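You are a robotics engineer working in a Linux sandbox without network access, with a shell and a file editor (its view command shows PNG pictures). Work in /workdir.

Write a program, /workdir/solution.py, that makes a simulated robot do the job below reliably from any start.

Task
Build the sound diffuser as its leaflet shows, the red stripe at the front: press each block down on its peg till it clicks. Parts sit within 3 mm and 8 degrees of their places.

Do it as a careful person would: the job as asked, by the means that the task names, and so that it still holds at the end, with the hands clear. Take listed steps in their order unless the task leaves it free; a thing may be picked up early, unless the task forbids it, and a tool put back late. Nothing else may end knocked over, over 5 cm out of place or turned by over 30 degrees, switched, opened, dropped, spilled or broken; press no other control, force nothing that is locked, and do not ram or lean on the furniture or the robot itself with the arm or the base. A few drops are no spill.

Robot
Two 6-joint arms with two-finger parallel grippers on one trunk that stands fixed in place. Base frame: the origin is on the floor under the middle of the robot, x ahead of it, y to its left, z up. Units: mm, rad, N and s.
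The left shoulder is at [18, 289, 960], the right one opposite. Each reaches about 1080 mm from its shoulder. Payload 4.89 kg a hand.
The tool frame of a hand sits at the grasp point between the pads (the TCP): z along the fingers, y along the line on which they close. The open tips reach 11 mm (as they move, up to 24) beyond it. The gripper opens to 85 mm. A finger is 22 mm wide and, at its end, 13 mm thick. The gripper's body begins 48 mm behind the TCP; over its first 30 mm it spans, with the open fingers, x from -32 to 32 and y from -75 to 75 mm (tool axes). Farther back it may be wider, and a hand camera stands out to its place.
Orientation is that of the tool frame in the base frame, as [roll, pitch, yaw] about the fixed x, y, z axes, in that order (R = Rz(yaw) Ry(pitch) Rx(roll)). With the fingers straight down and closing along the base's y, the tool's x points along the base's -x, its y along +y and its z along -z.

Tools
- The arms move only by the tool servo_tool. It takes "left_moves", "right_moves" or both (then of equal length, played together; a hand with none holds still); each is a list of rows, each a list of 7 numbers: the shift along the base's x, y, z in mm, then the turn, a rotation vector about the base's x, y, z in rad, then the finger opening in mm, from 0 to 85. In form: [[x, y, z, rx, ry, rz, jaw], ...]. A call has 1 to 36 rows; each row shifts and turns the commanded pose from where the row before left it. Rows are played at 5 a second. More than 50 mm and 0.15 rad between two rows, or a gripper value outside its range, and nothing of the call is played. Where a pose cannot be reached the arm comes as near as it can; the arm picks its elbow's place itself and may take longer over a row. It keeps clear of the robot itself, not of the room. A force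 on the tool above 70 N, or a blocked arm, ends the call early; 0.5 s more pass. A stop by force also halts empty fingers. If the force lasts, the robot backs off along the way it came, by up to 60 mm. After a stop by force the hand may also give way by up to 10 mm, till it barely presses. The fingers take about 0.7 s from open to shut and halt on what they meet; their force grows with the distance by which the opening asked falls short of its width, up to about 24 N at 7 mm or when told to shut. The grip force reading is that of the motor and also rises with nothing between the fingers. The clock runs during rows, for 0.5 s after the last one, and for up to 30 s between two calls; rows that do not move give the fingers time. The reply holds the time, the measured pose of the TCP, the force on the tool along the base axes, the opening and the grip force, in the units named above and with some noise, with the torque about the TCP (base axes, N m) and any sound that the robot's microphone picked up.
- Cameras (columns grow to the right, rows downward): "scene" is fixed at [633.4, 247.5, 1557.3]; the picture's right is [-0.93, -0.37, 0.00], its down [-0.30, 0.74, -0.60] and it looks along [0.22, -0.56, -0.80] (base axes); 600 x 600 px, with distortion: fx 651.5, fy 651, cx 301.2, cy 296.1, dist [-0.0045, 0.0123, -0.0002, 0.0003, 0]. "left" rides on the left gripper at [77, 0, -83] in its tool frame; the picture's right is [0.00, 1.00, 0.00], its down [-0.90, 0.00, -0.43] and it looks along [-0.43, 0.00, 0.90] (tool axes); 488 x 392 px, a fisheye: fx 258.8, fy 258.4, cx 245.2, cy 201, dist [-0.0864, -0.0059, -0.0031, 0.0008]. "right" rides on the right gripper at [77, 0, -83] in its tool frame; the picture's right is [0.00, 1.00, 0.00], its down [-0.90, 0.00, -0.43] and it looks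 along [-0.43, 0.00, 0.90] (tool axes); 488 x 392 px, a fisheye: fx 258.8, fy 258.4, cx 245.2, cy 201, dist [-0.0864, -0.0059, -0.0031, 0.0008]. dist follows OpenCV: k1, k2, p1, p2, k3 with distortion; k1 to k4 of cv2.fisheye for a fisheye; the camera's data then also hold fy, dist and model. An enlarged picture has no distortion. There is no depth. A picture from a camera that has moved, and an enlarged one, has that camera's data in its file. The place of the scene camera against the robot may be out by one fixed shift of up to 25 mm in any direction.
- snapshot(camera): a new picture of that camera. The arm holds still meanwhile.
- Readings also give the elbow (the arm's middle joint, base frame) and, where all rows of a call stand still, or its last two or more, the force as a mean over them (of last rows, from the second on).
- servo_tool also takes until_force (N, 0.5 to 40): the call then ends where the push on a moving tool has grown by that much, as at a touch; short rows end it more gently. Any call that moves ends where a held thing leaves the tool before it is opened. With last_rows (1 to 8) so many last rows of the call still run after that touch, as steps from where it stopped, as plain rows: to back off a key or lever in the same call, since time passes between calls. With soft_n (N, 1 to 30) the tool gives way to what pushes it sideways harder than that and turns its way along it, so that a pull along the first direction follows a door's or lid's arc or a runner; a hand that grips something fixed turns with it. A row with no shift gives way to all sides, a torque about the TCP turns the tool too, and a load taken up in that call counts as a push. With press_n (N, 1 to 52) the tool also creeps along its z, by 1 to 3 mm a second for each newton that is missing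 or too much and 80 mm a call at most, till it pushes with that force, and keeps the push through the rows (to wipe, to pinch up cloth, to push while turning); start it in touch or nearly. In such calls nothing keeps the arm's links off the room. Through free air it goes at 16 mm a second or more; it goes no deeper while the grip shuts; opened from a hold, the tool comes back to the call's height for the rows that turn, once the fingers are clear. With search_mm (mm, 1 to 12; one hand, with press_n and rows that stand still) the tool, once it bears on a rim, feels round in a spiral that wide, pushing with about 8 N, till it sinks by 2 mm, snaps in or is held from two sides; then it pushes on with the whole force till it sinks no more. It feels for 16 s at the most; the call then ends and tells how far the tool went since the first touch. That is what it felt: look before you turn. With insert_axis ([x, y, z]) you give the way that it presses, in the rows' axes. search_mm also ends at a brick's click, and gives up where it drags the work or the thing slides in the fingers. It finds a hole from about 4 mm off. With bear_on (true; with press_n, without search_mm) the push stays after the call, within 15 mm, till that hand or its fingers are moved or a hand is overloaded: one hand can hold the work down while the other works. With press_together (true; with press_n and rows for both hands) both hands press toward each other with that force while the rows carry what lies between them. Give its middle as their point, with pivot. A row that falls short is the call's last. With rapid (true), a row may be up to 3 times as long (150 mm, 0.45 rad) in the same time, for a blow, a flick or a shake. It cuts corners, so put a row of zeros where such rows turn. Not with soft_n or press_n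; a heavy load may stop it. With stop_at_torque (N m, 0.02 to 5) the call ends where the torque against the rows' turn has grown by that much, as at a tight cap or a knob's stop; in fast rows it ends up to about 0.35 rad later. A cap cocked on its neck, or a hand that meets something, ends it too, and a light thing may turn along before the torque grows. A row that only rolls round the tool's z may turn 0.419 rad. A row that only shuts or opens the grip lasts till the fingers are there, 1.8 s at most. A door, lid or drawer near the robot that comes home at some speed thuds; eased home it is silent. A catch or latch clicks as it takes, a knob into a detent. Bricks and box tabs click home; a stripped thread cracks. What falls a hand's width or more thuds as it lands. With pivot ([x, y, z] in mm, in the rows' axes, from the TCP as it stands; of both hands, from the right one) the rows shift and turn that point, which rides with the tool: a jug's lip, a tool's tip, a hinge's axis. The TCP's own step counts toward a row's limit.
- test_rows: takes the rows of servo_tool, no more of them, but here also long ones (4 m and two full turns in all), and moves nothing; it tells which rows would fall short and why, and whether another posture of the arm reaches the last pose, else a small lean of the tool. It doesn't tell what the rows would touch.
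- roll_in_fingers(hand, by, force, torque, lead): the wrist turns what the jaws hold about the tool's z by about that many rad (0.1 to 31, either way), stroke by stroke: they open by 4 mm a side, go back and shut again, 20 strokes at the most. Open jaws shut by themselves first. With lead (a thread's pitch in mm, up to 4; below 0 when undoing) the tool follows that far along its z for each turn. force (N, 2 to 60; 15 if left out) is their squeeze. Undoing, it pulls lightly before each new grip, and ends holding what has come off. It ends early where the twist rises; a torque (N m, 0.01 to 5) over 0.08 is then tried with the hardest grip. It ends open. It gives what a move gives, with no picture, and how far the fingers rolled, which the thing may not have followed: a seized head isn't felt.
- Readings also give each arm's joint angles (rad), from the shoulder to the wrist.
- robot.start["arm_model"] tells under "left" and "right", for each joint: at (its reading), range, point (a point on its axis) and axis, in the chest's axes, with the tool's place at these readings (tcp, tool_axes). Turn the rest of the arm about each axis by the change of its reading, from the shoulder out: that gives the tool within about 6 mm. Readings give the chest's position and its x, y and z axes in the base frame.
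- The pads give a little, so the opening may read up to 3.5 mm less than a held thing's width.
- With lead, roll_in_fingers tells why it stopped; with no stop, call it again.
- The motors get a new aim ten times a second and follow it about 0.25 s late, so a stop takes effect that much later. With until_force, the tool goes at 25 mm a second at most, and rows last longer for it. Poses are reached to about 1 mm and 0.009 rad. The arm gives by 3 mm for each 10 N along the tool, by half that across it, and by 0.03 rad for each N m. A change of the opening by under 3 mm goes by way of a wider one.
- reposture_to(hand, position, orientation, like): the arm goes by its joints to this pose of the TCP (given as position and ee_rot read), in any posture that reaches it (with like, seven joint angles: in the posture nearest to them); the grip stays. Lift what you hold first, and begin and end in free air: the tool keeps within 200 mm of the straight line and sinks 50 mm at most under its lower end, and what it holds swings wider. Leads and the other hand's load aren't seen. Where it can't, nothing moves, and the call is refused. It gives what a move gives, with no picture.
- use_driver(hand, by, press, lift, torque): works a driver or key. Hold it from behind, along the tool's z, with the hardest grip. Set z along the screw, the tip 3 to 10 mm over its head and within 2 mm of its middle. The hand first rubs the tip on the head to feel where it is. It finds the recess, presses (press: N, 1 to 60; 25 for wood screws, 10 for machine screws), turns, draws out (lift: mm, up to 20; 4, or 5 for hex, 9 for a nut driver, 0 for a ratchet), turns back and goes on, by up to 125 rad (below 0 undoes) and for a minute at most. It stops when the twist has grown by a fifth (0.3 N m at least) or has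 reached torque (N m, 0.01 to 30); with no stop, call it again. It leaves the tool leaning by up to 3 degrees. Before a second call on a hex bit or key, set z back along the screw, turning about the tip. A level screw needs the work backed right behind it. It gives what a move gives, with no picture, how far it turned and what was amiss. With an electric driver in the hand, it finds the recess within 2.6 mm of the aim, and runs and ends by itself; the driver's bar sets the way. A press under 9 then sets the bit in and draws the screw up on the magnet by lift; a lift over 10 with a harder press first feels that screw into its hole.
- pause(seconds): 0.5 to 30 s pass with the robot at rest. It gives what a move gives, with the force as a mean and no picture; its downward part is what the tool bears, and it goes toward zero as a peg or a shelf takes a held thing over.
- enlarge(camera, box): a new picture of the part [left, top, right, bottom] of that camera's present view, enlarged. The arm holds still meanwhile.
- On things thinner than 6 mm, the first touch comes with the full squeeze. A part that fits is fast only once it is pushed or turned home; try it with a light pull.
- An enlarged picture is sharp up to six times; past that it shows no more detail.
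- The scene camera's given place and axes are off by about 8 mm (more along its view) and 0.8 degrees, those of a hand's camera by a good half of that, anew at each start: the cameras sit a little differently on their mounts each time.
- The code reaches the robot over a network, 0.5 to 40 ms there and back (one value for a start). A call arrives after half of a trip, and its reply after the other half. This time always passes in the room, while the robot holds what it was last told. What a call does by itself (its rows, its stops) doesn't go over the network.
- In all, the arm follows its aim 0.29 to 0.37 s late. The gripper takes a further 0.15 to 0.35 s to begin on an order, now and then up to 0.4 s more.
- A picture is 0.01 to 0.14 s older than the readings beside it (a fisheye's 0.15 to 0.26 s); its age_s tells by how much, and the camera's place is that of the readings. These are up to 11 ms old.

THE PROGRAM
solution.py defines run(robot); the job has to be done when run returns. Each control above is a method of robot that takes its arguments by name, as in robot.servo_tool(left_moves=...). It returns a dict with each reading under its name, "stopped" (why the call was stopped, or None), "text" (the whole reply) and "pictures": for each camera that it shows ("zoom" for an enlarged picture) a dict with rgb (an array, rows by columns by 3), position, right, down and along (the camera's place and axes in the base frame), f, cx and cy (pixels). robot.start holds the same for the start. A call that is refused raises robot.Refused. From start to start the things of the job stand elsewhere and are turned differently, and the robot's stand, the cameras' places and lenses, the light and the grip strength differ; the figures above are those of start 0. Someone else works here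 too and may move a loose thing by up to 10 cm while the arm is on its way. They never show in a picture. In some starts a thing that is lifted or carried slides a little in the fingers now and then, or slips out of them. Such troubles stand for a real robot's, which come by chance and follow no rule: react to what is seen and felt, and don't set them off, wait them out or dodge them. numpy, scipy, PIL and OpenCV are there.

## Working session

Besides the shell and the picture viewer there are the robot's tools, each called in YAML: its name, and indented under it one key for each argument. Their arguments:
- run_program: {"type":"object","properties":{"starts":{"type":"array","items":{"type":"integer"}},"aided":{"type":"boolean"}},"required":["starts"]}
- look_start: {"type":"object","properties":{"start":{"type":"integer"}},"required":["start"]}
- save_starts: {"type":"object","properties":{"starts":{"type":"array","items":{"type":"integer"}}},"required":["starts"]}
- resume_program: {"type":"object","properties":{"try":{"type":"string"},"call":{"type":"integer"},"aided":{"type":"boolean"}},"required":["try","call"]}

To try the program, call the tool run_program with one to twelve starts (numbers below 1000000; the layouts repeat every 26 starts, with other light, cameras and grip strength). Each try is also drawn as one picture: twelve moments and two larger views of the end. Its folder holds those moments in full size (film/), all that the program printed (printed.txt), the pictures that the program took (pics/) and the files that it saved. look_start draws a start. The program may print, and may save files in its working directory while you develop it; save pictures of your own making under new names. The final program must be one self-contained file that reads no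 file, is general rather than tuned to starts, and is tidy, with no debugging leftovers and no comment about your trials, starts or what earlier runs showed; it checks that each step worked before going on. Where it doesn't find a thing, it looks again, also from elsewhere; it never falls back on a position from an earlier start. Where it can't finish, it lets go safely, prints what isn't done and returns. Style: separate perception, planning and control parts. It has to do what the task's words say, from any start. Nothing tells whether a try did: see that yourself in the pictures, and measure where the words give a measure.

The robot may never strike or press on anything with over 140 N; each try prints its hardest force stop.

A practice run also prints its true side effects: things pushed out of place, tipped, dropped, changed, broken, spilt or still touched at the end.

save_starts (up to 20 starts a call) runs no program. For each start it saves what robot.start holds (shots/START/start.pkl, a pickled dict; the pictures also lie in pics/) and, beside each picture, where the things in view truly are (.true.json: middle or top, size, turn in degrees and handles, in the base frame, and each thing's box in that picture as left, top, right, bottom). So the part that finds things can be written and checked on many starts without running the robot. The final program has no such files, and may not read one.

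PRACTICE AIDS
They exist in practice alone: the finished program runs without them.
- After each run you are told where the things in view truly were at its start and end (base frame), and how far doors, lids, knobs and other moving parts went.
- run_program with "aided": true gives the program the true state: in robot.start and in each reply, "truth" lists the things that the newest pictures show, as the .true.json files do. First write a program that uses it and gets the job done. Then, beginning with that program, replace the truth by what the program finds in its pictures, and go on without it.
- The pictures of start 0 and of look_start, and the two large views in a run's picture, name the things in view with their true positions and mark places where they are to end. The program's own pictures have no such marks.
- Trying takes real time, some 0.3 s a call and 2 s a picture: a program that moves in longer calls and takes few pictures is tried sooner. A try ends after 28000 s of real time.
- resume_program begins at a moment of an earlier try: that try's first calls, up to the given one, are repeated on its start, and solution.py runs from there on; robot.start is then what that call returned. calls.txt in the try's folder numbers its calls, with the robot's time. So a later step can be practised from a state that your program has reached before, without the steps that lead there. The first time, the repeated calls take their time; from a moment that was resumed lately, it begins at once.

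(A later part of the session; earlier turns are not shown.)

```bash
cd /workdir && cat src/50_plan.py src/60_arm.py
```

```text
# ======================================================================================
# Planning
# ======================================================================================

PAD = np.array([0.0, 0.0, tip_reach(BLOCK_WIDTH) - 10.0])  # the part of the pads that is aimed
PICK_OPENINGS, RELEASE_OPENING, HANDLE_OPENING = (58.0, 49.0), 45.0, 64.0
LEANS = (0.0, 0.2, -0.2, 0.35, -0.35, 0.5, -0.5, 0.65, -0.65, 0.8, -0.8, 0.95, -0.95)
SINKS, HANDLE_SINK = (11.0, 7.0, 4.0), 3.0
LEAST_ROOM, AMPLE_ROOM, SWIVEL_ROOM, HEADROOM, SHYING = 2.0, 7.0, 4.0, 16.0, 0.8


@lru_cache
def hand_skin(opening):
    """Points on the hand in the tool's frame, and the extra room that each is to be given."""
    closing = Pose(UP * max(tip_reach(BLOCK_WIDTH) - tip_reach(opening), 0.0), np.eye(3))
    parts = [(box.carried_by(closing).skin(6), 0.0) for box in finger_boxes(opening)]
    parts += [(box.skin(10), 3.0) for box in BODY_BOXES] + [(box.skin(14), 7.0) for box in WRIST_BOXES]
    return (np.vstack([points for points, _ in parts]),
            np.concatenate([np.full(len(points), extra) for points, extra in parts]))


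def gap(points, extra, obstacles, limit):
    """The least distance between the points and the obstacles, up to a limit."""
    middle = points.mean(0)
    radius = np.linalg.norm(points - middle, axis=1).max() + np.max(extra)
    for box in obstacles:
        low = points[:, 2] - extra < box.top + limit
        if low.any() and box.distance(middle) < radius + limit:
            limit = min(limit, (box.distance(points[low]) - np.broadcast_to(extra, len(points))[low]).min())
    return limit


def grip_on(block, lean, sink, short=0.0):
    """The tool's pose in a block's frame, with the pads this far under its top and short of its axis."""
    axes = hand_axes(0.0, lean)
    return Pose(UP * (block.half[2] - sink) - axes @ (PAD + UP * short), axes)


def top_grips(block):
    """Merit and pose of the grips by which a standing block can be seated."""
    return [(0.12 * sink - 1.4 * abs(lean), grip_on(block, lean, sink)) for lean in LEANS for sink in SINKS]


def all_grips(block):
    """Merit and pose of grips from every side, at either end of a block and at its middle."""
    middle = block.half[2]
    return [(-0.1 * short - 0.01 * abs(sink - middle), grip_on(block, lean, sink, short))
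            for short in (0.0, 11.0) for sink in (middle, SINKS[0], 2 * middle - SINKS[0])
            for lean in np.arange(32) * np.pi / 16]


def backed_off(tool, distance=40.0):
    """The pose from which the hand comes down to this one, staying in the plane of its pads."""
    closing = tool.R[:, 1]
    return tool.shifted(distance * unit(UP - closing * closing[2]))


def best(options):
    """Of tuples that begin with a merit or None, the one with the highest merit."""
    return max((option for option in options if option[0] is not None), key=lambda option: option[0], default=None)


@dataclass
class Move:
    """One block's way: how it is held, the poses in which it is left and taken, and its peg if it is seated."""
    grip: Pose
    goal: Pose
    peg: tuple = None
    block: Block = None
    start: Pose = None
    opening: float = None


@dataclass
class Swivel:
    """The board's way round: its poses, the points that its rim passes and the blocks that stand there."""
    path: list
    swept: np.ndarray
    in_way: list


class Planner:
    """Chooses moves and ways that the arm can reach without touching anything."""

    def __init__(self, kinematics, scene):
        self.kinematics, self.scene = kinematics, scene

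    def supposing(self, gone, added=()):
        """A planner for the scene with some blocks taken away, and others added."""
        return Planner(self.kinematics, replace(self.scene, loose=[*self.scene.without(*gone).loose, *added]))

    def room(self, tool, opening, obstacles):
        """How much room the hand and the wrist have at this pose."""
        points, extra = hand_skin(opening)
        points = np.vstack([tool.apply(points), self.kinematics.posture(tool)[2]])
        extra = np.append(extra, [self.kinematics.LINK_RADIUS] * 3)
        over_table = (points[:, 2] - extra).min() - self.scene.board.table
        return gap(points, extra, obstacles, min(over_table, AMPLE_ROOM))

    def aloft(self, tool):
        """The pose above this one at which the hand clears every block, wherever one may stand."""
        scene = self.scene
        tops = [box.top for box in scene.blocks()] + [scene.board.table + max(BLOCK_HEIGHT.values())]
        return tool.raised(max(max(tops) + HEADROOM - tool.apply(hand_skin(BLOCK_WIDTH)[0])[:, 2].min(), 0.0))

    def lift_over(self, poses):
        """How much higher than these poses the hand and its load must be to pass everything."""
        scene = self.scene
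        points = np.vstack([hand_skin(BLOCK_WIDTH)[0], scene.load.skin(10)])
        points = np.vstack([pose.apply(points) for pose in poses])
        lift = scene.board.table + HEADROOM - points[:, 2].min()
        for box in scene.blocks() + [scene.board.plate(), *scene.board.free_pegs()]:
            shadow = cv2.boxPoints(cv2.minAreaRect(box.corners()[:, :2].astype(np.float32)))
            offsets = points[:, :2] - shadow[0]
            sides = shadow[[1, 3]] - shadow[0]
            lengths = np.linalg.norm(sides, axis=1)
            along = offsets @ unit(sides).T
            over = ((along > -HEADROOM) & (along < lengths + HEADROOM)).all(1)
            lift = max(lift, box.top + HEADROOM - points[over, 2].min(initial=np.inf))
        return lift

    def merit(self, tool, opening, obstacles):
        """How good a pose is to work in; None if the arm cannot come down to it freely."""
        if tool.R[2, 2] > -0.5 or not all(self.kinematics.reaches(tool.raised(h), 0.6) for h in (0, 135)):
            return None
        distances = (0.0,) if abs(tool.R[2, 1]) < 0.05 else (0.0, 20.0, 40.0)
        room = min(self.room(backed_off(tool, distance), opening, obstacles) for distance in distances)
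        roll, tilt = abs(self.kinematics.posture(tool)[1]), np.arccos(min(-tool.R[2, 2], 1.0))
        failures = sum(map(tool.near, self.scene.tried))
        return None if room < LEAST_ROOM else -12.0 / room - 0.1 * roll - 0.5 * tilt ** 2 - 0.7 * failures

    def best_pick(self, blocks, grip):
        """Merit, block, pose and opening of the best way to take one of the blocks with this grip."""
        obstacles = self.scene.obstacles()
        return best((self.merit(pose @ grip, opening, obstacles), block, pose, opening)
                    for block in blocks for pose in block.graspable_turns() for opening in PICK_OPENINGS)

    def best_drop(self, goals, grip):
        """Merit, pose and peg of the best way to leave a block that is held with this grip."""
        obstacles = self.scene.obstacles()
        found = [(self.merit(pose @ grip, RELEASE_OPENING, obstacles), bonus, pose, peg)
                 for bonus, block, peg in goals for pose in block.graspable_turns()]
        return best((merit + bonus, pose, peg) for merit, bonus, pose, peg in found if merit is not None)

    def best_move(self, blocks, grips, goals):
        """The best move of one of the blocks, with one of the grips, to one of the goals; or None."""
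        move, record, perfect = None, -np.inf, -12.0 / AMPLE_ROOM
        for bonus, grip in grips:
            pick = self.best_pick(blocks, grip) if bonus + 2 * perfect > record else None
            if pick and bonus + pick[0] + perfect > record:
                drop = self.supposing([pick[1]]).best_drop(goals, grip)
                if drop and bonus + pick[0] + drop[0] > record:
                    move, record = Move(grip, *drop[1:], *pick[1:]), bonus + pick[0] + drop[0]
        return move

    def free_spots(self):
        """Places on the table within easy reach, the roomiest first."""
        scene = self.scene
        places = [place for place in WORK_AREA[::4, ::4].reshape(-1, 2)
                  if cv2.pointPolygonTest(scene.tabletop, tuple(place), True) > 15]
        points = at_height(np.array(places), scene.board.table + 10)
        room = np.min([box.distance(points) - 0.15 * (box.top - scene.board.table) for box in scene.solids()], 0)
        far = np.linalg.norm((points - self.kinematics.base)[:, :2], axis=1) - 0.85 * self.kinematics.length
        spots = []
        for index in np.argsort(0.1 * np.maximum(far, 0) - np.minimum(room, 110)):
            if room[index] > 35 and all(np.linalg.norm(points[index] - spot) > 60 for spot in spots):
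                spots.append(points[index])
        return [spot - UP * 10 for spot in spots[:5]]

    def rests(self, block, spots, tilt):
        """Goals for a block on the spots: standing, or lying with its top towards the robot."""
        obstacles = self.scene.without(block).obstacles()
        goals = [(-0.3 * rank, block.resting(spot, self.kinematics.bearing(spot) + np.pi + yaw, tilt), None)
                 for rank, spot in enumerate(spots) for yaw in ((0.0, 0.8, -0.8) if tilt else (0.0, 0.8))]
        return [goal for goal in goals if gap(goal[1].skin(20), 0.0, obstacles, 20.0) > 8]

    def seating(self):
        """A move that seats a block of the colour that is due, or None."""
        scene, colour = self.scene, self.scene.next_colour()
        blocks = [block for block in scene.loose if block.colour == colour and block.upright]
        goals = [(0.0, scene.board.seat(peg, colour), peg) for peg in scene.open_pegs(colour)]
        goals = [goal for goal in goals if not goal[1].overlaps(scene.loose, -2.0)]
        return self.best_move(blocks, top_grips(blocks[0]), goals) if blocks else None

    def shifting(self, block, spots):
        """A move that stands the block on one of the spots, else lays it there ready to be stood up; or None."""
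        if block.upright:
            return self.best_move([block], top_grips(block), self.rests(block, spots, 0.0))
        laid = [goal for goal in self.rests(block, spots, np.pi / 2)
                if np.linalg.norm(goal[1].pose.apply(UP * 30) - block.pose.apply(UP * 30)) > 25]
        return (self.best_move([block], all_grips(block), self.rests(block, spots, 0.0))
                or self.best_move([block], all_grips(block), laid))

    def unloading(self, origin):
        """A move that leaves the block in the hand where it stood before, or on a free spot; or None."""
        scene, spots, grip = self.scene, self.free_spots(), self.scene.load.pose.inverse()
        back = [(0.0, origin, None)] if scene.stands(origin) and scene.has_room_for(origin) else []
        for goals in (back, self.rests(origin, spots, 0.0), self.rests(origin, spots, np.pi / 2)):
            drop = self.best_drop(goals, grip)
            if drop:
                return Move(grip, *drop[1:])
        return None

    def righting(self, blocks):
        """A move that gets on with standing one of these fallen blocks up, or None."""
        moves = (self.shifting(block, self.supposing([block]).free_spots()) for block in blocks)
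        return next(filter(None, moves), None)

    def due_move(self):
        """A move that seats a block of the colour that is due, or rights one that is needed for that."""
        scene = self.scene
        return self.seating() or self.righting(
            [block for block in scene.loose if not scene.stands(block)
             and (block.colour == scene.next_colour() or block.overlaps([scene.board.plate()], -20.0))])

    def making_way(self, block, gone=()):
        """A move that shifts a block so that, with some others gone too, a due move can be made; or None."""
        for spot in self.free_spots():
            move = self.shifting(block, [spot])
            if move and self.supposing([block, *gone], [block.posed(move.goal)]).due_move():
                return move
        return None

    def next_move(self):
        """Rights a fallen block or seats one, else shifts a block to make way for that.  None if nothing helps."""
        scene, colour = self.scene, self.scene.next_colour()
        wanted = [block for block in scene.loose if block.colour == colour]
        move = (self.righting([block for block in scene.loose if not scene.stands(block)]) or self.seating()
                or next(filter(None, map(self.making_way, filter(scene.stands, wanted))), None))
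        if move or not wanted:
            return move
        crowded = np.array([block.pose.p for block in wanted]
                           + [scene.board.seat(peg, colour).pose.p for peg in scene.open_pegs(colour)])
        in_way = sorted(scene.without(*wanted).loose, key=lambda block: -block.distance(crowded).min())
        if not self.supposing(in_way).due_move():
            return None
        for block in list(in_way):
            fewer = [other for other in in_way if other is not block]
            in_way = fewer if self.supposing(fewer).due_move() else in_way
        return next(filter(None, (self.making_way(block, in_way) for block in reversed(in_way))), None)

    def over(self, block):
        """A pose from which the shut fingertips can press down on a block, or None."""
        for lean in LEANS:
            pick = self.best_pick([block], grip_on(block, lean, -25.0))
            if pick:
                return pick[2] @ grip_on(block, lean, -25.0)
        return None

    def viewpoint(self, point, turned, lean, distance):
        """A pose within reach from which the camera sees a point from about this side and distance."""
        bearing = self.kinematics.bearing(point)
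        axes = hand_axes(bearing + turned, lean)
        pose = self.aloft(Pose(point - axes @ (unit(np.array([-0.22, 0.0, 1.0])) * distance + CAMERA_PLACE), axes))
        nearer = [pose.shifted(-shift * turn_z(bearing)[:, 0]) for shift in range(0, 300, 10)]
        return next(filter(self.kinematics.reaches, nearer), pose)

    def passage(self, peg):
        """Shifts from a peg's seat that lead a block down to the peg, shying from each neighbour's rim."""
        board, shifts = self.scene.board, []
        for colour, rim in reversed(BLOCK_HEIGHT.items()):
            steps = [np.subtract(peg, other) for other, built in board.built.items() if built == colour]
            steps = [step / np.abs(step).sum() ** 2 for step in steps if np.abs(step).max() == 1]
            if steps:
                rows, columns = np.sum(steps, 0).clip(-1, 1)
                aside = board.pose.R @ [columns, rows, 0.0] * SHYING
                shifts += [aside + UP * (rim + 4), aside + UP * (rim - 3)]
        return shifts + [UP * (PEG_HEIGHT + 4)]

    def way(self, start, end, opening):
        """Poses that lead up from start and across to above end, or None.  A load is carried no higher than need be."""
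        scene, kinematics = self.scene, self.kinematics

        def crossing(stops):
            return [pose for a, b in zip(stops, stops[1:]) for pose in kinematics.line(a, b, 20.0)]

        def free(pose):
            return (kinematics.reaches(pose, -0.6) and self.room(pose, opening, scene.fixtures) > 0
                    and not (scene.load and scene.load.carried_by(pose).overlaps(scene.fixtures, -5.0)))

        for radius in (np.inf, 820.0, 740.0, 660.0, 580.0):
            stops = [start, kinematics.drawn_in(start, radius), kinematics.drawn_in(end, radius), end]
            if scene.load:
                stops = [pose.raised(-pose.p[2]) for pose in stops]
                level = self.lift_over(crossing(stops))
            else:
                level = max(self.aloft(pose.raised(-500)).p[2] for pose in (start, end))
            stops = [pose.raised(max(level - pose.p[2], 0.0)) for pose in stops]
            if all(map(free, crossing(stops))):
                return stops
        return None

    def swivel(self):
        """The best way for the board to slide a little and turn its stripe to the front, or None."""
        scene, board, options = self.scene, self.scene.board, []
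        turns = np.linspace(0, board.turn_to_front, int(abs(board.turn_to_front) / 0.06) + 2)
        rim = Box(flat_pose(0, 0, -PLATE[2] / 2, 0), PLATE / 2).skin(12)
        rim = rim[np.abs(rim[:, :2] / PLATE[:2]).max(1) > 0.49]
        least = gap(board.pose.apply(rim), 0.0, scene.fixtures, 10.0) - 1
        for shift in grid_of((40, 10), (40, 10), 0, 0, 0, 0)[:, :3]:
            slides = np.linspace(0, 1, int(np.linalg.norm(shift) / 5), endpoint=False)
            path = ([board.pose.shifted(share * shift) for share in slides]
                    + [board.pose.shifted(shift) @ flat_pose(0, 0, 0, yaw) for yaw in turns])
            swept = np.vstack([pose.apply(rim) for pose in path])
            if gap(swept, 0.0, scene.fixtures, 10.0) > least:
                in_way = [block for block in scene.loose if block.distance(swept).min() < SWIVEL_ROOM]
                options.append((-len(in_way) - np.linalg.norm(shift) / 45, Swivel(path, swept, in_way)))
        return best(options)[1] if options else None

    def stroke(self, path):
        """The tool's poses for as much of the board's path as one grip on two of its pegs allows, or None."""
        scene, board, strokes = self.scene, self.scene.board, []
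        for lean, handle in itertools.product(LEANS[:5], board.handles()):
            grip = board.pose.inverse() @ handle.pose @ grip_on(handle, lean, HANDLE_SINK - 10 * abs(lean))
            cost = 40 * abs(lean) + 0.1 * np.linalg.norm(grip.p[:2])
            if not strokes or len(path) - cost > best(strokes)[0]:
                tools = list(itertools.takewhile(
                    lambda tool: self.merit(tool, HANDLE_OPENING, scene.fixtures + scene.loose) is not None,
                    (pose @ grip for pose in path)))
                strokes += [(len(tools) - cost, tools)] if len(tools) > min(5, len(path) - 1) else []
        return best(strokes)[1] if strokes else None

    def clearing(self, block, swept):
        """A move that shifts a block out of the board's way, or gets on with standing it up; or None."""
        scene, obstacles = self.scene, self.scene.without(block).obstacles()
        if not scene.stands(block):
            return self.righting([block])

        def free(place):
            return (cv2.pointPolygonTest(scene.tabletop, tuple(place.pose.p[:2]), True) > 15
                    and place.distance(swept).min() > 2 * SWIVEL_ROOM and gap(place.skin(10), 0.0, obstacles, 20.0) > 14)

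        shifts = sorted(grid_of((160, 10), (160, 10), 0, 0, 0, 0)[:, :3], key=np.linalg.norm)
        places = itertools.islice(filter(free, (block.posed(block.pose.shifted(shift)) for shift in shifts)), 12)
        goals = [(-0.02 * np.linalg.norm(place.pose.p - block.pose.p), place, None) for place in places]
        return self.best_move([block], top_grips(block), goals)

# ======================================================================================
# Control
# ======================================================================================

class Trouble(Exception):
    """A step did not work."""


class Arm:
    """One arm with its gripper, its senses and its camera."""
    MOST_ROWS, SETTLING_ROWS = 36, 2

    def __init__(self, robot, side):
        self.robot, self.side = robot, side
        self.kinematics = Kinematics(robot.start["arm_model"][side], np.array(robot.start["chest position"]))
        self.reading = robot.start
        self.jaw = min(self.opening, WIDE_OPEN)
        self.aim = self.pose
        self.fastenings = 0  # how often a block was heard to click on, less how often one popped off
        picture = robot.start["pictures"][side]
        axes = np.column_stack([picture[key] for key in ("right", "down", "along")])
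        self.lens = Lens(picture)
        self.camera = Camera(Pose(CAMERA_PLACE, Rotation.from_matrix(self.pose.R.T @ axes).as_matrix()))

    @property
    def pose(self):
        angles = self.reading[self.side + "_ee_rot"]
        return Pose(np.array(self.reading[self.side + "_position"], float),
                    Rotation.from_euler("xyz", angles).as_matrix())

    @property
    def opening(self):
        return self.reading[self.side + "_opening"]

    @property
    def force(self):
        return np.array(self.reading.get(self.side + "_mean force", self.reading[self.side + "_force"]))

    def holds(self, width):
        return abs(self.opening - width) < 4 and "left the tool" not in (self.reading.get("stopped") or "")

    def look(self, mask, at=None):
        """A view of the hand camera: the whole picture, or enlarged around some points."""
        if at is None:
            picture = self.robot.snapshot(camera=self.side)["pictures"][self.side]
        else:
            pixels = self.lens.project((self.pose @ self.camera.mount).local(at))
            half = np.clip(np.ptp(pixels, axis=0).max() / 2, 40, 150)
            middle = np.clip((pixels.min(0) + pixels.max(0)) / 2, half, self.lens.size - half)
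            box = [int(edge) for edge in (*(middle - half), *(middle + half))]
            picture = self.robot.enlarge(camera=self.side, box=box)["pictures"]["zoom"]
        return View(picture, self.camera, self.pose, mask)

    def play(self, rows, **options):
        """Plays rows; true if nothing stopped them."""
        for first in range(0, len(rows), self.MOST_ROWS):
            moves = [[float(value) for value in row] for row in rows[first:first + self.MOST_ROWS]]
            try:
                self.reading = self.robot.servo_tool(**{self.side + "_moves": moves}, **options)
            except self.robot.Refused as refusal:
                self.aim = self.pose
                raise Trouble(f"a move was refused ({refusal})") from refusal
            heard = str(self.reading.get("heard") or "")
            self.fastenings += heard.count("snap") - heard.count("pop")
            log("heard", heard) if heard else 0
            if self.reading["stopped"]:
                log("stopped", self.reading["stopped"][:110], self.force)
                self.aim = self.pose
                return False
        return True

    def follow(self, poses, step=40.0, settle=True, **options):
        """Moves through the poses in straight lines; true if it got to the last one."""
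        rows = []
        for goal in poses:
            for pose in self.kinematics.line(self.aim, goal, step):
                rows.append([*(pose.p - self.aim.p), *turn_vector(pose.R @ self.aim.R.T), self.jaw])
                self.aim = pose
        rows = [row for row in rows if any(np.abs(row[:6]) > 1e-6)]
        if settle:
            rows += [[0.0] * 6 + [self.jaw]] * self.SETTLING_ROWS
        return self.play(rows, **options)

    def home_in(self, goal, tries=4):
        """Takes up what the servo leaves of the way to a pose nearby."""
        for _ in range(tries):
            pose = self.pose
            shift, rotation = goal.p - pose.p, turn_vector(goal.R @ pose.R.T)
            log("   home", shift, rotation * 1e3)
            if np.linalg.norm(shift[:2]) < 0.35 and abs(shift[2]) < 1.0 and np.linalg.norm(rotation) < 0.005:
                break
            self.follow([Pose(self.aim.p + shift, turn(rotation) @ self.aim.R)])

    def set_jaw(self, opening):
        self.jaw = opening
        self.play([[0.0] * 6 + [opening]] * 3)
```

```bash
cd /workdir && cat src/65_scout.py
```

```text
class Pilot:
    """Takes the hand where it is to go, and notices when its load is lost."""

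    def __init__(self, arm, planner):
        self.arm, self.planner, self.scene = arm, planner, planner.scene

    @property
    def held(self):
        return self.scene.load.carried_by(self.arm.pose)

    def move(self, poses, step=40.0, **options):
        """Moves straight through the poses; true if nothing stopped the hand."""
        free = self.arm.follow(poses, step, **options)
        if self.scene.load and not self.arm.holds(BLOCK_WIDTH):
            self.scene.load = None
            raise Trouble("a block slipped out of the fingers")
        return free

    def rise(self, height, step=40.0, **options):
        return self.move([self.arm.aim.raised(height)], step, **options)

    def get_clear(self):
        """Draws the empty hand up from among the blocks."""
        if self.scene.board and not self.scene.load:
            self.move([backed_off(self.arm.aim, 25.0)], 8.0, settle=False)
            self.move([self.planner.aloft(self.arm.aim)], settle=False)

    def try_to_go(self, pose):
        """Goes to a pose, or as far above it as there is something near; false if there is no way."""
        way = self.planner.way(self.arm.aim, pose, self.arm.jaw) if self.scene.board else [pose]
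        if way and not self.move(way):
            raise Trouble("the arm was stopped on its way")
        return bool(way)

    def go(self, pose):
        if not self.try_to_go(pose):
            raise Trouble("there is no free way for the arm")


# A survey's station is a bearing and radius from the shoulder, and the hand's turn and lean.
SURVEYS = [[(bearing, 720, 0.0, 0.0) for bearing in (-0.1, 0.21, 0.52)]
           + [(bearing, 870, 0.0, 0.35) for bearing in (0.52, 0.21, -0.1)],
           [(bearing, 760, 1.2, 0.0) for bearing in (-0.25, 0.05, 0.35)]
           + [(bearing, 760, -1.2, 0.0) for bearing in (0.7, 0.4, 0.1)]]
SURVEY_HEIGHT = 1000.0
# A close look's station is the hand's turn and lean, and the camera's distance.
ROUND_BOARD = [(0.0, 0.6, 330), (1.2, 0.0, 280), (0.0, 0.0, 280), (-1.2, 0.0, 280)]
ROUND_BLOCK = [(1.8, 0.3, 240), (0.0, 0.45, 250), (-1.8, 0.3, 240)]
BEFORE_LEAFLET = [(0.3, 0.6, 330), (-0.3, 0.6, 330)]


class Scout:
    """Looks about with the hand camera and keeps the scene up to date."""

    def __init__(self, pilot):
        self.pilot, self.arm, self.planner, self.scene = pilot, pilot.arm, pilot.planner, pilot.scene
        self.surveys = itertools.cycle(SURVEYS)
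        self.fresh = False  # whether the blocks have only just been surveyed

    def look(self, at=None):
        load = [self.scene.load] if self.scene.load else []
        return self.arm.look(finger_boxes(self.arm.opening) + BODY_BOXES + load, at)

    def survey(self, stations):
        self.arm.jaw = WIDE_OPEN
        poses = [Pose(self.arm.kinematics.polar(bearing, radius, SURVEY_HEIGHT), hand_axes(bearing + turned, lean))
                 for bearing, radius, turned, lean in stations]
        views = [self.look() for pose in poses if self.pilot.try_to_go(pose)]
        if not views:
            raise Trouble("there is no place to look from")
        return views

    def look_round(self, points, stations):
        """Enlarged views of the points, from those of the stations that the hand can get to."""
        poses = [self.planner.viewpoint(points.mean(0), *station) for station in stations]
        return [self.look(points) for pose in poses if self.pilot.try_to_go(pose)]

    def explore(self):
        """Finds everything for the first time and reads the leaflet.  Each call looks from other places."""
        scene = self.scene
        views = self.survey(next(self.surveys))
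        self.arm.camera.table_paint = table_paint(views)
        self.measure_board(views)
        table, screens = scene.board.table, scene.board.solids()
        leaflet, feeder = find_leaflet(views, table, screens), find_feeder(views, table, screens)
        if not leaflet:
            raise Trouble("the leaflet is not to be seen")
        scene.fixtures = leaflet.solids() + ([feeder.with_label()] if feeder else [])
        self.take_stock(views)
        resting = scene.loose + [scene.board.plate()] + ([feeder] if feeder else [])
        scene.tabletop = cv2.convexHull(np.vstack([box.corners()[:, :2] for box in resting]).astype(np.float32))
        panel = leaflet.drawn(CORNERS * PLATE * [0.6, 0.6, 0.0])
        scene.pattern = (read_pattern(leaflet, views, scene.loose)
                         or read_pattern(leaflet, self.look_round(panel, BEFORE_LEAFLET), scene.loose))
        log("found", len(scene.loose), feeder and feeder.pose.p, leaflet.pose.p, scene.pattern == PATTERN)
        if not scene.pattern:
            raise Trouble("the leaflet cannot be read")

    def measure_board(self, views):
        """Finds the board, and fits the camera's mount to close views of it."""
        scene, camera, mount = self.scene, self.arm.camera, self.arm.camera.mount
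        scene.board = find_board(views, find_table(views), {})
        close = self.look_round(scene.board.plate().corners(12), ROUND_BOARD) if scene.board else []
        board = calibrate(scene.board, close, views) if len(close) > 2 else None
        log("board", board and (board.pose.p, np.degrees(board.pose.yaw), camera.mount.p, Match.of(board, close, [])))
        if not board or not Match.of(board, close, []).sure:
            camera.mount = mount
            raise Trouble("the board is not to be seen")
        scene.board = board

    def take_stock(self, views=None):
        """Finds out where the board and the blocks are now, with a second survey if one is not enough."""
        scene, views = self.scene, views or self.survey(SURVEYS[0])
        board = relocate_board(scene, views) or relocate_board(scene, self.survey(SURVEYS[1]))
        if not board:
            raise Trouble("the board is not to be seen")
        scene.board = board
        confirm_blocks(scene, views)
        self.find_blocks(views)
        if scene.lacking():
            more = self.survey(SURVEYS[1])
            self.find_blocks(more)
            views = views + more
        for index, block in enumerate(scene.loose):
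            close = [] if block.upright else self.look_round(block.corners(15), ROUND_BLOCK)
            scene.loose[index] = oriented(block, views + close, scene.without(block).solids())
        self.fresh = True
        log("stock", len(scene.loose), len(scene.board.built), scene.board.pose.p,
            [(b.colour, b.pose.p, b.pose.R[:, 2]) for b in scene.loose if not scene.stands(b)])

    def find_blocks(self, views):
        """Adds the blocks that the scene lacks, with a closer look at each doubtful one."""
        scene = self.scene
        doubtful = add_resting_blocks(scene, views)
        for colour in scene.lacking():
            for suspect in suspects(doubtful, views, colour, scene)[:4]:
                close = self.look_round(suspect.corners(25), ROUND_BLOCK)
                if close:
                    block, match = fit_closely(suspect, close, scene)
                    log("  close", block.colour, block.pose.p, "%.2f" % block.pose.R[2, 2], len(close), match)
                    if match.sure and match.edges > 0.76 and scene.has_room_for(block):
                        scene.loose.append(block)
                if not scene.lacks(colour):
                    break

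    def check_block(self, block, pose):
        """Measures a block from just above it."""
        view = self.look()
        found, match = track(block.posed(pose), [view], self.scene.without(block).solids())
        log("take", block.colour, found.pose.p, found.pose.p - pose.p, match)
        if match.edges < 0.55 or match.paint < 0.4:
            raise Trouble("a block is not where it was")
        self.check_others(view, block)
        return found

    def check_others(self, view, *known):
        """Makes sure that the other loose blocks in a view are where they were."""
        others, self.fresh = [] if self.fresh else self.scene.without(*known).loose, False
        log("  others", sorted((m for m in (Match.of(b, [view], self.scene.without(b).solids()) for b in others) if m.sight > 40), key=lambda m: m.edges)[:2])
        if any(Match.of(block, [view], self.scene.without(block).solids()).refuted for block in others):
            raise Trouble("a block has been moved")

    def check_board(self, reach):
        """Measures the board from just above it."""
        scene = self.scene
        board, match = track(scene.board, [self.look()], scene.loose, reach, reach / 100)
        log("  board", board.pose.p - scene.board.pose.p, "%.1f" % (wrap(board.pose.yaw - scene.board.pose.yaw) * 1e3), match)
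        if match.edges < 0.55:
            raise Trouble("the board is not where it was")
        scene.board = board

    def check_load(self):
        """Measures how the block sits in the fingers, if it shows well enough."""
        held = self.pilot.held
        found, match = track_held(held, self.arm.look([], held.corners(7)), self.scene.solids())
        change = held.pose.inverse() @ found.pose
        log("  held", change.p, turn_vector(change.R) * 1e3, match)
        if match.sight >= 30:
            if match.edges < 0.5:
                raise Trouble("a block does not sit in the fingers as it should")
            self.scene.load = found.carried_by(self.arm.pose.inverse())

    def check_work(self):
        """Makes sure that every block that was seated shows on its peg."""
        scene = self.scene
        views = self.look_round(scene.board.plate().corners(40), ROUND_BOARD[1:])
        board, match = track(scene.board, views, scene.fixtures) if views else (None, None)
        if not board or not match.sure:
            raise Trouble("the board is not where it was")
        log("work", match, board.pose.p, "%.1f" % np.degrees(board.pose.yaw), board.pose.p - scene.board.pose.p, "%.1f" % np.degrees(wrap(board.pose.yaw - scene.board.pose.yaw)),
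            sorted([Match.of(board.seat(peg, colour), views, board.solids()) for peg, colour in board.built.items()], key=lambda m: m.edges)[:2])
        seated = {peg: colour for peg, colour in board.built.items()
                  if not Match.of(board.seat(peg, colour), views, board.solids()).refuted}
        scene.board = Board(board.pose, seated)
        if len(seated) < len(board.built):
            raise Trouble("a block has left its peg")
```

```bash
cd /workdir && cat src/70_build.py; cat src/90_rec.py; cat tools/build.sh tools/lg.sh; ls tools runs/025_start46
```

```text
LEFT_HAND_AWAY = Pose(np.array([430.0, 400.0, 1080.0]), hand_axes(0.0))
GUARD_FORCE, PRESS_FORCE, FIRM_FORCE = 8.0, 13.0, 21.0
MOST_STEPS_A_BLOCK, MOST_REPEATS = 40, 6


class Builder:
    """Does the job step by step, and checks each step."""

    def __init__(self, robot):
        self.robot, self.arm, self.scene = robot, Arm(robot, "right"), Scene()
        self.planner = Planner(self.arm.kinematics, self.scene)
        self.pilot = Pilot(self.arm, self.planner)
        self.scout = Scout(self.pilot)
        self.origin = None  # the last block that was gripped, as it was before that
        self.in_doubt = False  # whether things may have moved since they were last seen
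        self.finished = False

    def take(self, move):
        """Grips a loose block."""
        arm, scene = self.arm, self.scene
        arm.jaw = move.opening
        self.pilot.go(backed_off(move.start @ move.grip))
        block = self.scout.check_block(move.block, move.start)
        log("  move tilt %.2f" % np.arccos(min(1, -(move.start @ move.grip).R[2, 2])), move.opening, move.peg or (move.goal.p, move.goal.R[2, 2]))
        self.grip(block.pose @ move.grip, BLOCK_WIDTH)
        scene.loose = scene.without(move.block).loose
        scene.load, self.origin = block.carried_by(arm.pose.inverse()), block
        self.scout.check_load()

    def grip(self, tool, width):
        """Comes down to a pose from above it and closes the fingers on what is there."""
        arm, entry, opening = self.arm, backed_off(tool), self.arm.jaw
        arm.home_in(entry.raised(self.height_over(entry)), 1)
        lowered = arm.aim.raised(-self.height_over(entry))
        if not self.pilot.move([lowered, lowered.shifted(tool.p - entry.p)], 5.0, until_force=GUARD_FORCE):
            raise Trouble("the hand met something on its way down")
        arm.home_in(tool, 2)
        arm.set_jaw(0.0)
        if not arm.holds(width):
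            arm.set_jaw(opening)
            raise Trouble("the fingers did not close on what they were to grip")

    def height_over(self, tool):
        return self.arm.pose.p[2] - tool.p[2]

    def seat(self, move):
        """Carries the block to its peg, clicks it on and lets go."""
        scene, on_board = self.scene, self.scene.board.pose.inverse() @ move.goal

        def seated():
            return scene.board.pose @ on_board @ scene.load.pose.inverse()

        self.pilot.go(seated())
        self.measure(8.0)
        due = self.arm.fastenings + 1
        for _ in range(4):
            above = seated().raised(self.planner.passage(move.peg)[0][2] + 4)
            level = max(self.arm.aim.p[2], above.p[2])
            self.make_sure_of_room(seated())
            poses = [pose.raised(level - pose.p[2]) for pose in (self.arm.aim, above)] + [above]
            if not self.pilot.move(poses, 5.0, until_force=PRESS_FORCE):
                raise Trouble("the hand met something over the board")
            self.measure(5.0)
            self.make_sure_of_room(seated())
            if self.thread(seated(), self.planner.passage(move.peg)) and self.click(seated(), due):
                scene.board.built[move.peg], scene.load = scene.load.colour, None
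                return self.pilot.get_clear()
        raise Trouble("a block does not click onto its peg")

    def measure(self, reach):
        self.scout.check_load()
        self.scout.check_board(reach)

    def make_sure_of_room(self, tool):
        room = self.planner.room(tool, RELEASE_OPENING, self.scene.obstacles())
        if room < 0.3 or not self.arm.kinematics.reaches(tool, -0.6):
            raise Trouble("the block has shifted too far in the fingers")

    def thread(self, seated, passage):
        """Lowers the block between its neighbours and onto its peg; true if it went on."""
        arm, pilot = self.arm, self.pilot
        arm.home_in(seated.shifted(passage[0]))
        poses = [arm.aim.shifted(shift - passage[0]) for shift in passage[1:]]
        if poses and not pilot.move(poses, 3.0, until_force=PRESS_FORCE):
            log("  rim", arm.pose.p - seated.p, arm.force)
            return False
        for _ in range(3):
            free = pilot.rise(5.0 - self.height_over(seated), 1.2, until_force=PRESS_FORCE)
            log("  peg", free, arm.pose.p - seated.p, turn_vector(arm.pose.R @ seated.R.T) * 1e3, arm.force)
            if self.height_over(seated) < 8.0:
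                return True
            if not free:
                break
            pilot.move([arm.aim.raised(7.0), arm.aim.shifted(arm.force * [0.25, 0.25, 0.0] + UP * 7.0)], 5.0)
        return False

    def click(self, seated, due):
        """Presses the block down till the due count of clicks is heard, and lets go; true if it stays fast."""
        arm = self.arm
        for force in (PRESS_FORCE, FIRM_FORCE):
            if arm.fastenings < due:
                self.pilot.rise(-0.5 * force - self.height_over(seated), 1.2, until_force=force)
                log("  press", arm.pose.p - seated.p, arm.force)
        if arm.fastenings >= due:
            self.pilot.rise(-1.2, settle=False)
            arm.set_jaw(RELEASE_OPENING)
            if arm.fastenings < due:
                arm.set_jaw(0.0)
        return arm.fastenings >= due

    def set_down(self, move):
        """Carries the block to a place on the table and leaves it there."""
        pilot, scene = self.pilot, self.scene
        pilot.go(move.goal @ scene.load.pose.inverse())
        try:
            self.scout.check_load()
        except Trouble as trouble:
            print(f"Setting it down by feel: {trouble}.")
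        tool = move.goal @ scene.load.pose.inverse()
        scene.loose.append(scene.load.posed(move.goal))
        pilot.move([tool.raised(self.height_over(tool)), tool.raised(6.0)], 5.0, until_force=GUARD_FORCE)
        if self.height_over(tool) > 14:
            raise Trouble("something is in the way of setting a block down")
        self.leave(16.0)

    def leave(self, depth):
        """Lowers the load till it rests on something, and lets go."""
        self.in_doubt = True
        self.pilot.rise(-depth, 1.2, settle=False, until_force=3.0)
        log("  left", self.arm.pose.p, self.arm.force)
        self.arm.set_jaw(RELEASE_OPENING)
        self.scene.load = None
        self.pilot.get_clear()

    def unload(self):
        """Gets the block in the hand back onto the table."""
        move = self.planner.unloading(self.origin)
        if move:
            self.set_down(move)
        else:
            self.pilot.try_to_go(self.origin.pose @ self.scene.load.pose.inverse())
            self.leave(self.pilot.held.bottom - self.scene.board.table + 10)

    def press_on(self, block):
        """Presses on a block with the shut fingertips; true if that made it click."""
        tool = self.planner.over(block)
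        if not tool:
            return False
        self.arm.jaw = 0.0
        self.pilot.go(tool)
        before = self.arm.fastenings
        if self.pilot.move([tool], 5.0, until_force=FIRM_FORCE):
            self.pilot.rise(-30.0, 1.5, until_force=FIRM_FORCE)
        log("  pushed", self.arm.pose.p - tool.p, self.arm.force)
        self.pilot.get_clear()
        return self.arm.fastenings > before

    def make(self, move):
        self.scene.tried += [move.start @ move.grip, move.goal @ move.grip]
        self.take(move)
        if move.peg:
            self.seat(move)
        else:
            self.set_down(move)
        self.scene.tried = []

    def turn_board(self):
        """Slides the empty board round by two of its pegs, or first shifts a block that is in its way."""
        planner, swivel = self.planner, self.planner.swivel()
        moves = (planner.clearing(block, swivel.swept) for block in swivel.in_way) if swivel else []
        move, tools = next(filter(None, moves), None), swivel and not swivel.in_way and planner.stroke(swivel.path)
        if move:
            self.make(move)
        elif tools:
            self.slide_board(tools)
        else:
            raise Trouble("there is no room to turn the board")

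    def slide_board(self, tools):
        """Grips two pegs in the first of these poses, and takes the board along through the others."""
        arm, scene, planned = self.arm, self.scene, self.scene.board.pose
        arm.jaw = HANDLE_OPENING
        self.pilot.go(backed_off(tools[0]))
        self.scout.check_board(8.0)
        self.scout.check_others(self.scout.look())
        tools = [scene.board.pose @ planned.inverse() @ tool for tool in tools]
        self.grip(tools[0], PITCH + PEG_WIDTH)
        start, offset = arm.pose, tools[0].inverse() @ arm.aim
        log("turn", len(tools), "tilt %.2f" % np.arccos(min(1, -start.R[2, 2])), scene.board.pose.local(start.p), "%.0f" % np.degrees(scene.board.turn_to_front), arm.force, arm.opening)
        free = self.pilot.move([tool @ offset for tool in tools[1:]], until_force=GUARD_FORCE)
        log("  turned", free, arm.force, arm.reading["right_ft_torque"], arm.pose.p - tools[-1].p, turn_vector(arm.pose.R @ tools[-1].R.T) * 1e3, arm.opening)
        moved = arm.pose @ start.inverse() @ scene.board.pose
        scene.board = scene.board.posed(flat_pose(*moved.p[:2], planned.p[2], moved.yaw))
        arm.set_jaw(HANDLE_OPENING)
        self.pilot.get_clear()
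        if not free:
            raise Trouble("the board met something as it was turned")
        self.scout.check_board(12.0)

    def add_block(self):
        """Seats the next block, or shifts one so that this can be done.  After the last, looks the work over."""
        colour = self.scene.next_colour()
        if not colour:
            return self.inspect()
        move = self.planner.next_move()
        if not move:
            raise Trouble(f"no {colour} block can be brought to its peg")
        self.make(move)

    def inspect(self):
        """Makes sure that every block sits on its peg and is fast there."""
        self.scout.check_work()
        for block in reversed(self.scene.board.blocks()):
            if self.arm.fastenings < len(PEGS):
                self.press_on(block)
        if self.arm.fastenings < len(PEGS):
            raise Trouble("a block has popped loose on its peg")
        self.finished = True

    def review(self):
        """Looks at everything anew, and presses home a block that has slid onto its own peg."""
        scene = self.scene
        if scene.load:
            self.unload()
        self.pilot.get_clear()
        self.scout.take_stock()
        for block in scene.loose:
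            peg = scene.peg_under(block)
            if peg and (self.press_on(block) or self.arm.fastenings > len(scene.board.built)):
                scene.board.built[peg], scene.loose = block.colour, scene.without(block).loose
        self.in_doubt = False

    def pursue(self, step, reached):
        """Repeats a step till a goal is reached, looking again after each trouble, for as long as that gets it on."""
        steps, troubles, record = 0, [], 0
        while self.in_doubt or not reached():
            try:
                self.review() if self.in_doubt else step()
            except Trouble as trouble:
                log("TROUBLE", trouble)
                self.in_doubt = bool(self.scene.pattern)
                troubles.append(str(trouble))
                if troubles.count(str(trouble)) == MOST_REPEATS:
                    raise
                print(f"Looking again: {trouble}.")
            steps += 1
            if self.scene.seated > record:
                steps, troubles, record = 0, [], self.scene.seated
            elif steps > MOST_STEPS_A_BLOCK:
                raise Trouble("the work is getting nowhere")

    def withdraw(self):
        """Leaves whatever is in the fingers on the table, and takes the hand up."""
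        with suppress(Trouble):
            if self.scene.load:
                self.unload()
        with suppress(Trouble):
            if self.scene.load:
                self.leave(self.pilot.held.bottom - self.scene.board.table + 10)
            self.pilot.get_clear()

    def build(self):
        scene = self.scene
        try:
            Arm(self.robot, "left").follow([LEFT_HAND_AWAY], settle=False)
            self.pursue(self.scout.explore, lambda: scene.pattern)
            with suppress(Trouble):
                self.pursue(self.turn_board, lambda: scene.board.faces_front)
            self.pursue(self.add_block, lambda: self.finished)
            if not scene.board.faces_front:
                raise Trouble("the red stripe does not face the robot")
            print("Done: all blocks sit on their pegs as the leaflet shows, with the red stripe at the front.")
        except Trouble as trouble:
            print(f"Not done: {trouble}. {scene.seated} of {len(PEGS)} blocks are on their pegs.")
        self.withdraw()
        log("fastenings", self.arm.fastenings)


def run(robot):
    Builder(robot).build()


import pickle as _pickle, time as _time, traceback as _tb, sys as _sys, types as _types, os as _os
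_mod = _types.ModuleType("sol"); _sys.modules["sol"] = _mod
for _n, _c in list(globals().items()):
    if isinstance(_c, type) and _c.__module__ == __name__:
        _c.__module__ = "sol"; setattr(_mod, _n, _c)
Match.__repr__ = lambda m: "M(%.2f %.2f %d)" % (m.edges, m.paint, m.sight)
_B, _LOG, _REC, _STATES = [None], [], [None], {}
_init = Builder.__init__


def _init2(self, robot):
    _init(self, robot); _B[0] = self


Builder.__init__ = _init2


PATTERN = dict(zip(PEGS, [{'c': 'cream', 't': 'teal', 'o': 'orange', 'b': 'brown'}[c] for c in 'ctobobcttcbo']))


def _state():
    b = _B[0]
    if b is not None:
        _STATES[len(_REC[0].calls)] = _pickle.dumps(({"scene": b.scene, "in_doubt": b.in_doubt},
                                                     {k: v for k, v in b.arm.__dict__.items() if k not in ("robot", "reading")}))


class _Recorder:
    def __init__(self, robot):
        self._robot, self.start, self.Refused, self.calls = robot, robot.start, robot.Refused, []

    def __getattr__(self, name):
        def call(**kw):
            try:
                reply = getattr(self._robot, name)(**kw)
            except self.Refused as e:
                self.calls.append((name, kw, str(e)))
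                raise
            self.calls.append((name, kw, reply))
            _state()
            return reply
        return call


def resumed(robot, folder, call):
    start, calls = _pickle.load(open("/workdir/runs/%s/rec.pkl" % folder, "rb"))
    own, arm = _pickle.loads(_pickle.load(open("/workdir/runs/%s/states.pkl" % folder, "rb"))[call])
    robot.start, robot.calls = start, calls[:call]
    b = Builder(robot)
    b.scene.__dict__.update(own["scene"].__dict__); b.in_doubt = own["in_doubt"]; b.arm.__dict__.update(arm)
    b.arm.reading = [r for _, _, r in calls[:call] if not isinstance(r, str) and "right_position" in r][-1]
    return b


def log(*a):
    _LOG.append("[%d] " % (len(_REC[0].calls) if _REC[0] else 0) + " ".join(str(x) for x in a))


_run = run


def run(robot):
    np.set_printoptions(suppress=True, precision=2, linewidth=200)
    rec = _REC[0] = _Recorder(robot)
    t0, c0 = _time.time(), _time.process_time()
    try:
        globals().get("experiment", _run)(rec)
    except Exception:
        log(_tb.format_exc())
        raise
    finally:
        log("real %.0f cpu %.0f" % (_time.time() - t0, _time.process_time() - c0))
        _pickle.dump((rec.start, rec.calls), open("rec.pkl", "wb"))
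        _pickle.dump(_STATES, open("states.pkl", "wb"))
        open("log.txt", "w").write("\n".join(_LOG) + "\n")
#!/bin/bash
cd /workdir; cat src/[1-8]*.py src/90_rec.py $1 > solution.py; python3 -c "import ast;ast.parse(open('solution.py').read())"; cat src/[1-8]*.py | wc -l
#!/bin/bash
# usage: lg.sh folder [pattern] [width]
grep -v "^\[[0-9]*\]     [a-z]* \[" runs/$1/log.txt | grep -v "   home\|the force on the tool changed\|socket [a-z]* 0.00 -0\|socket [a-z]* 0.00 0.00" | sed 's/array(//g; s/np.float64//g; s/  */ /g' | grep -E "${2:-.}" | cut -c1-${3:-150}
runs/025_start46:
calls.txt
film.png
log.txt
printed.txt
solution.py
states.pkl

tools:
build.sh
dev.py
lg.sh
mont.py
truth.py
```

```bash
cd /workdir && sed -n 95,150p runs/025_start46/calls.txt | cut -c1-220; cat runs/025_start46/printed.txt | cut -c1-300 | head -40
```

```text
95 209.4 s snapshot
96 212.2 s servo_tool
97 212.2 s enlarge
98 212.6 s snapshot
99 214.1 s servo_tool
100 215.3 s servo_tool
101 216.5 s servo_tool
102 217.7 s servo_tool
103 220.7 s servo_tool
104 223.1 s servo_tool
105 223.9 s servo_tool
106 225.8 s servo_tool
107 227.2 s servo_tool
108 228.2 s servo_tool
109 230.6 s servo_tool
110 230.6 s snapshot
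111 232.0 s servo_tool
112 236.6 s servo_tool
113 237.8 s servo_tool
114 239.0 s servo_tool
115 240.6 s servo_tool
116 240.6 s enlarge
117 243.3 s servo_tool
118 243.3 s enlarge
119 243.6 s snapshot
120 245.5 s servo_tool
121 245.5 s enlarge
122 245.9 s snapshot
123 247.3 s servo_tool
124 248.5 s servo_tool
125 249.7 s servo_tool
126 250.9 s servo_tool
127 253.3 s servo_tool
128 256.5 s servo_tool
129 259.0 s servo_tool
130 259.8 s servo_tool
131 261.4 s servo_tool
132 263.0 s servo_tool
133 264.4 s servo_tool
134 265.4 s servo_tool
135 268.8 s servo_tool
136 268.8 s snapshot
137 270.2 s servo_tool
138 274.8 s servo_tool
139 276.0 s servo_tool
140 277.2 s servo_tool
141 279.0 s servo_tool
142 279.0 s enlarge
143 283.1 s servo_tool
144 283.1 s enlarge
145 283.4 s snapshot
146 287.9 s servo_tool
147 287.9 s enlarge
148 291.9 s servo_tool
149 293.7 s servo_tool
150 295.3 s servo_tool
Looking again: the board is not where it was.
Looking again: a block slipped out of the fingers.
Not done: the red stripe does not face the robot. 12 of 12 blocks are on their pegs.
```

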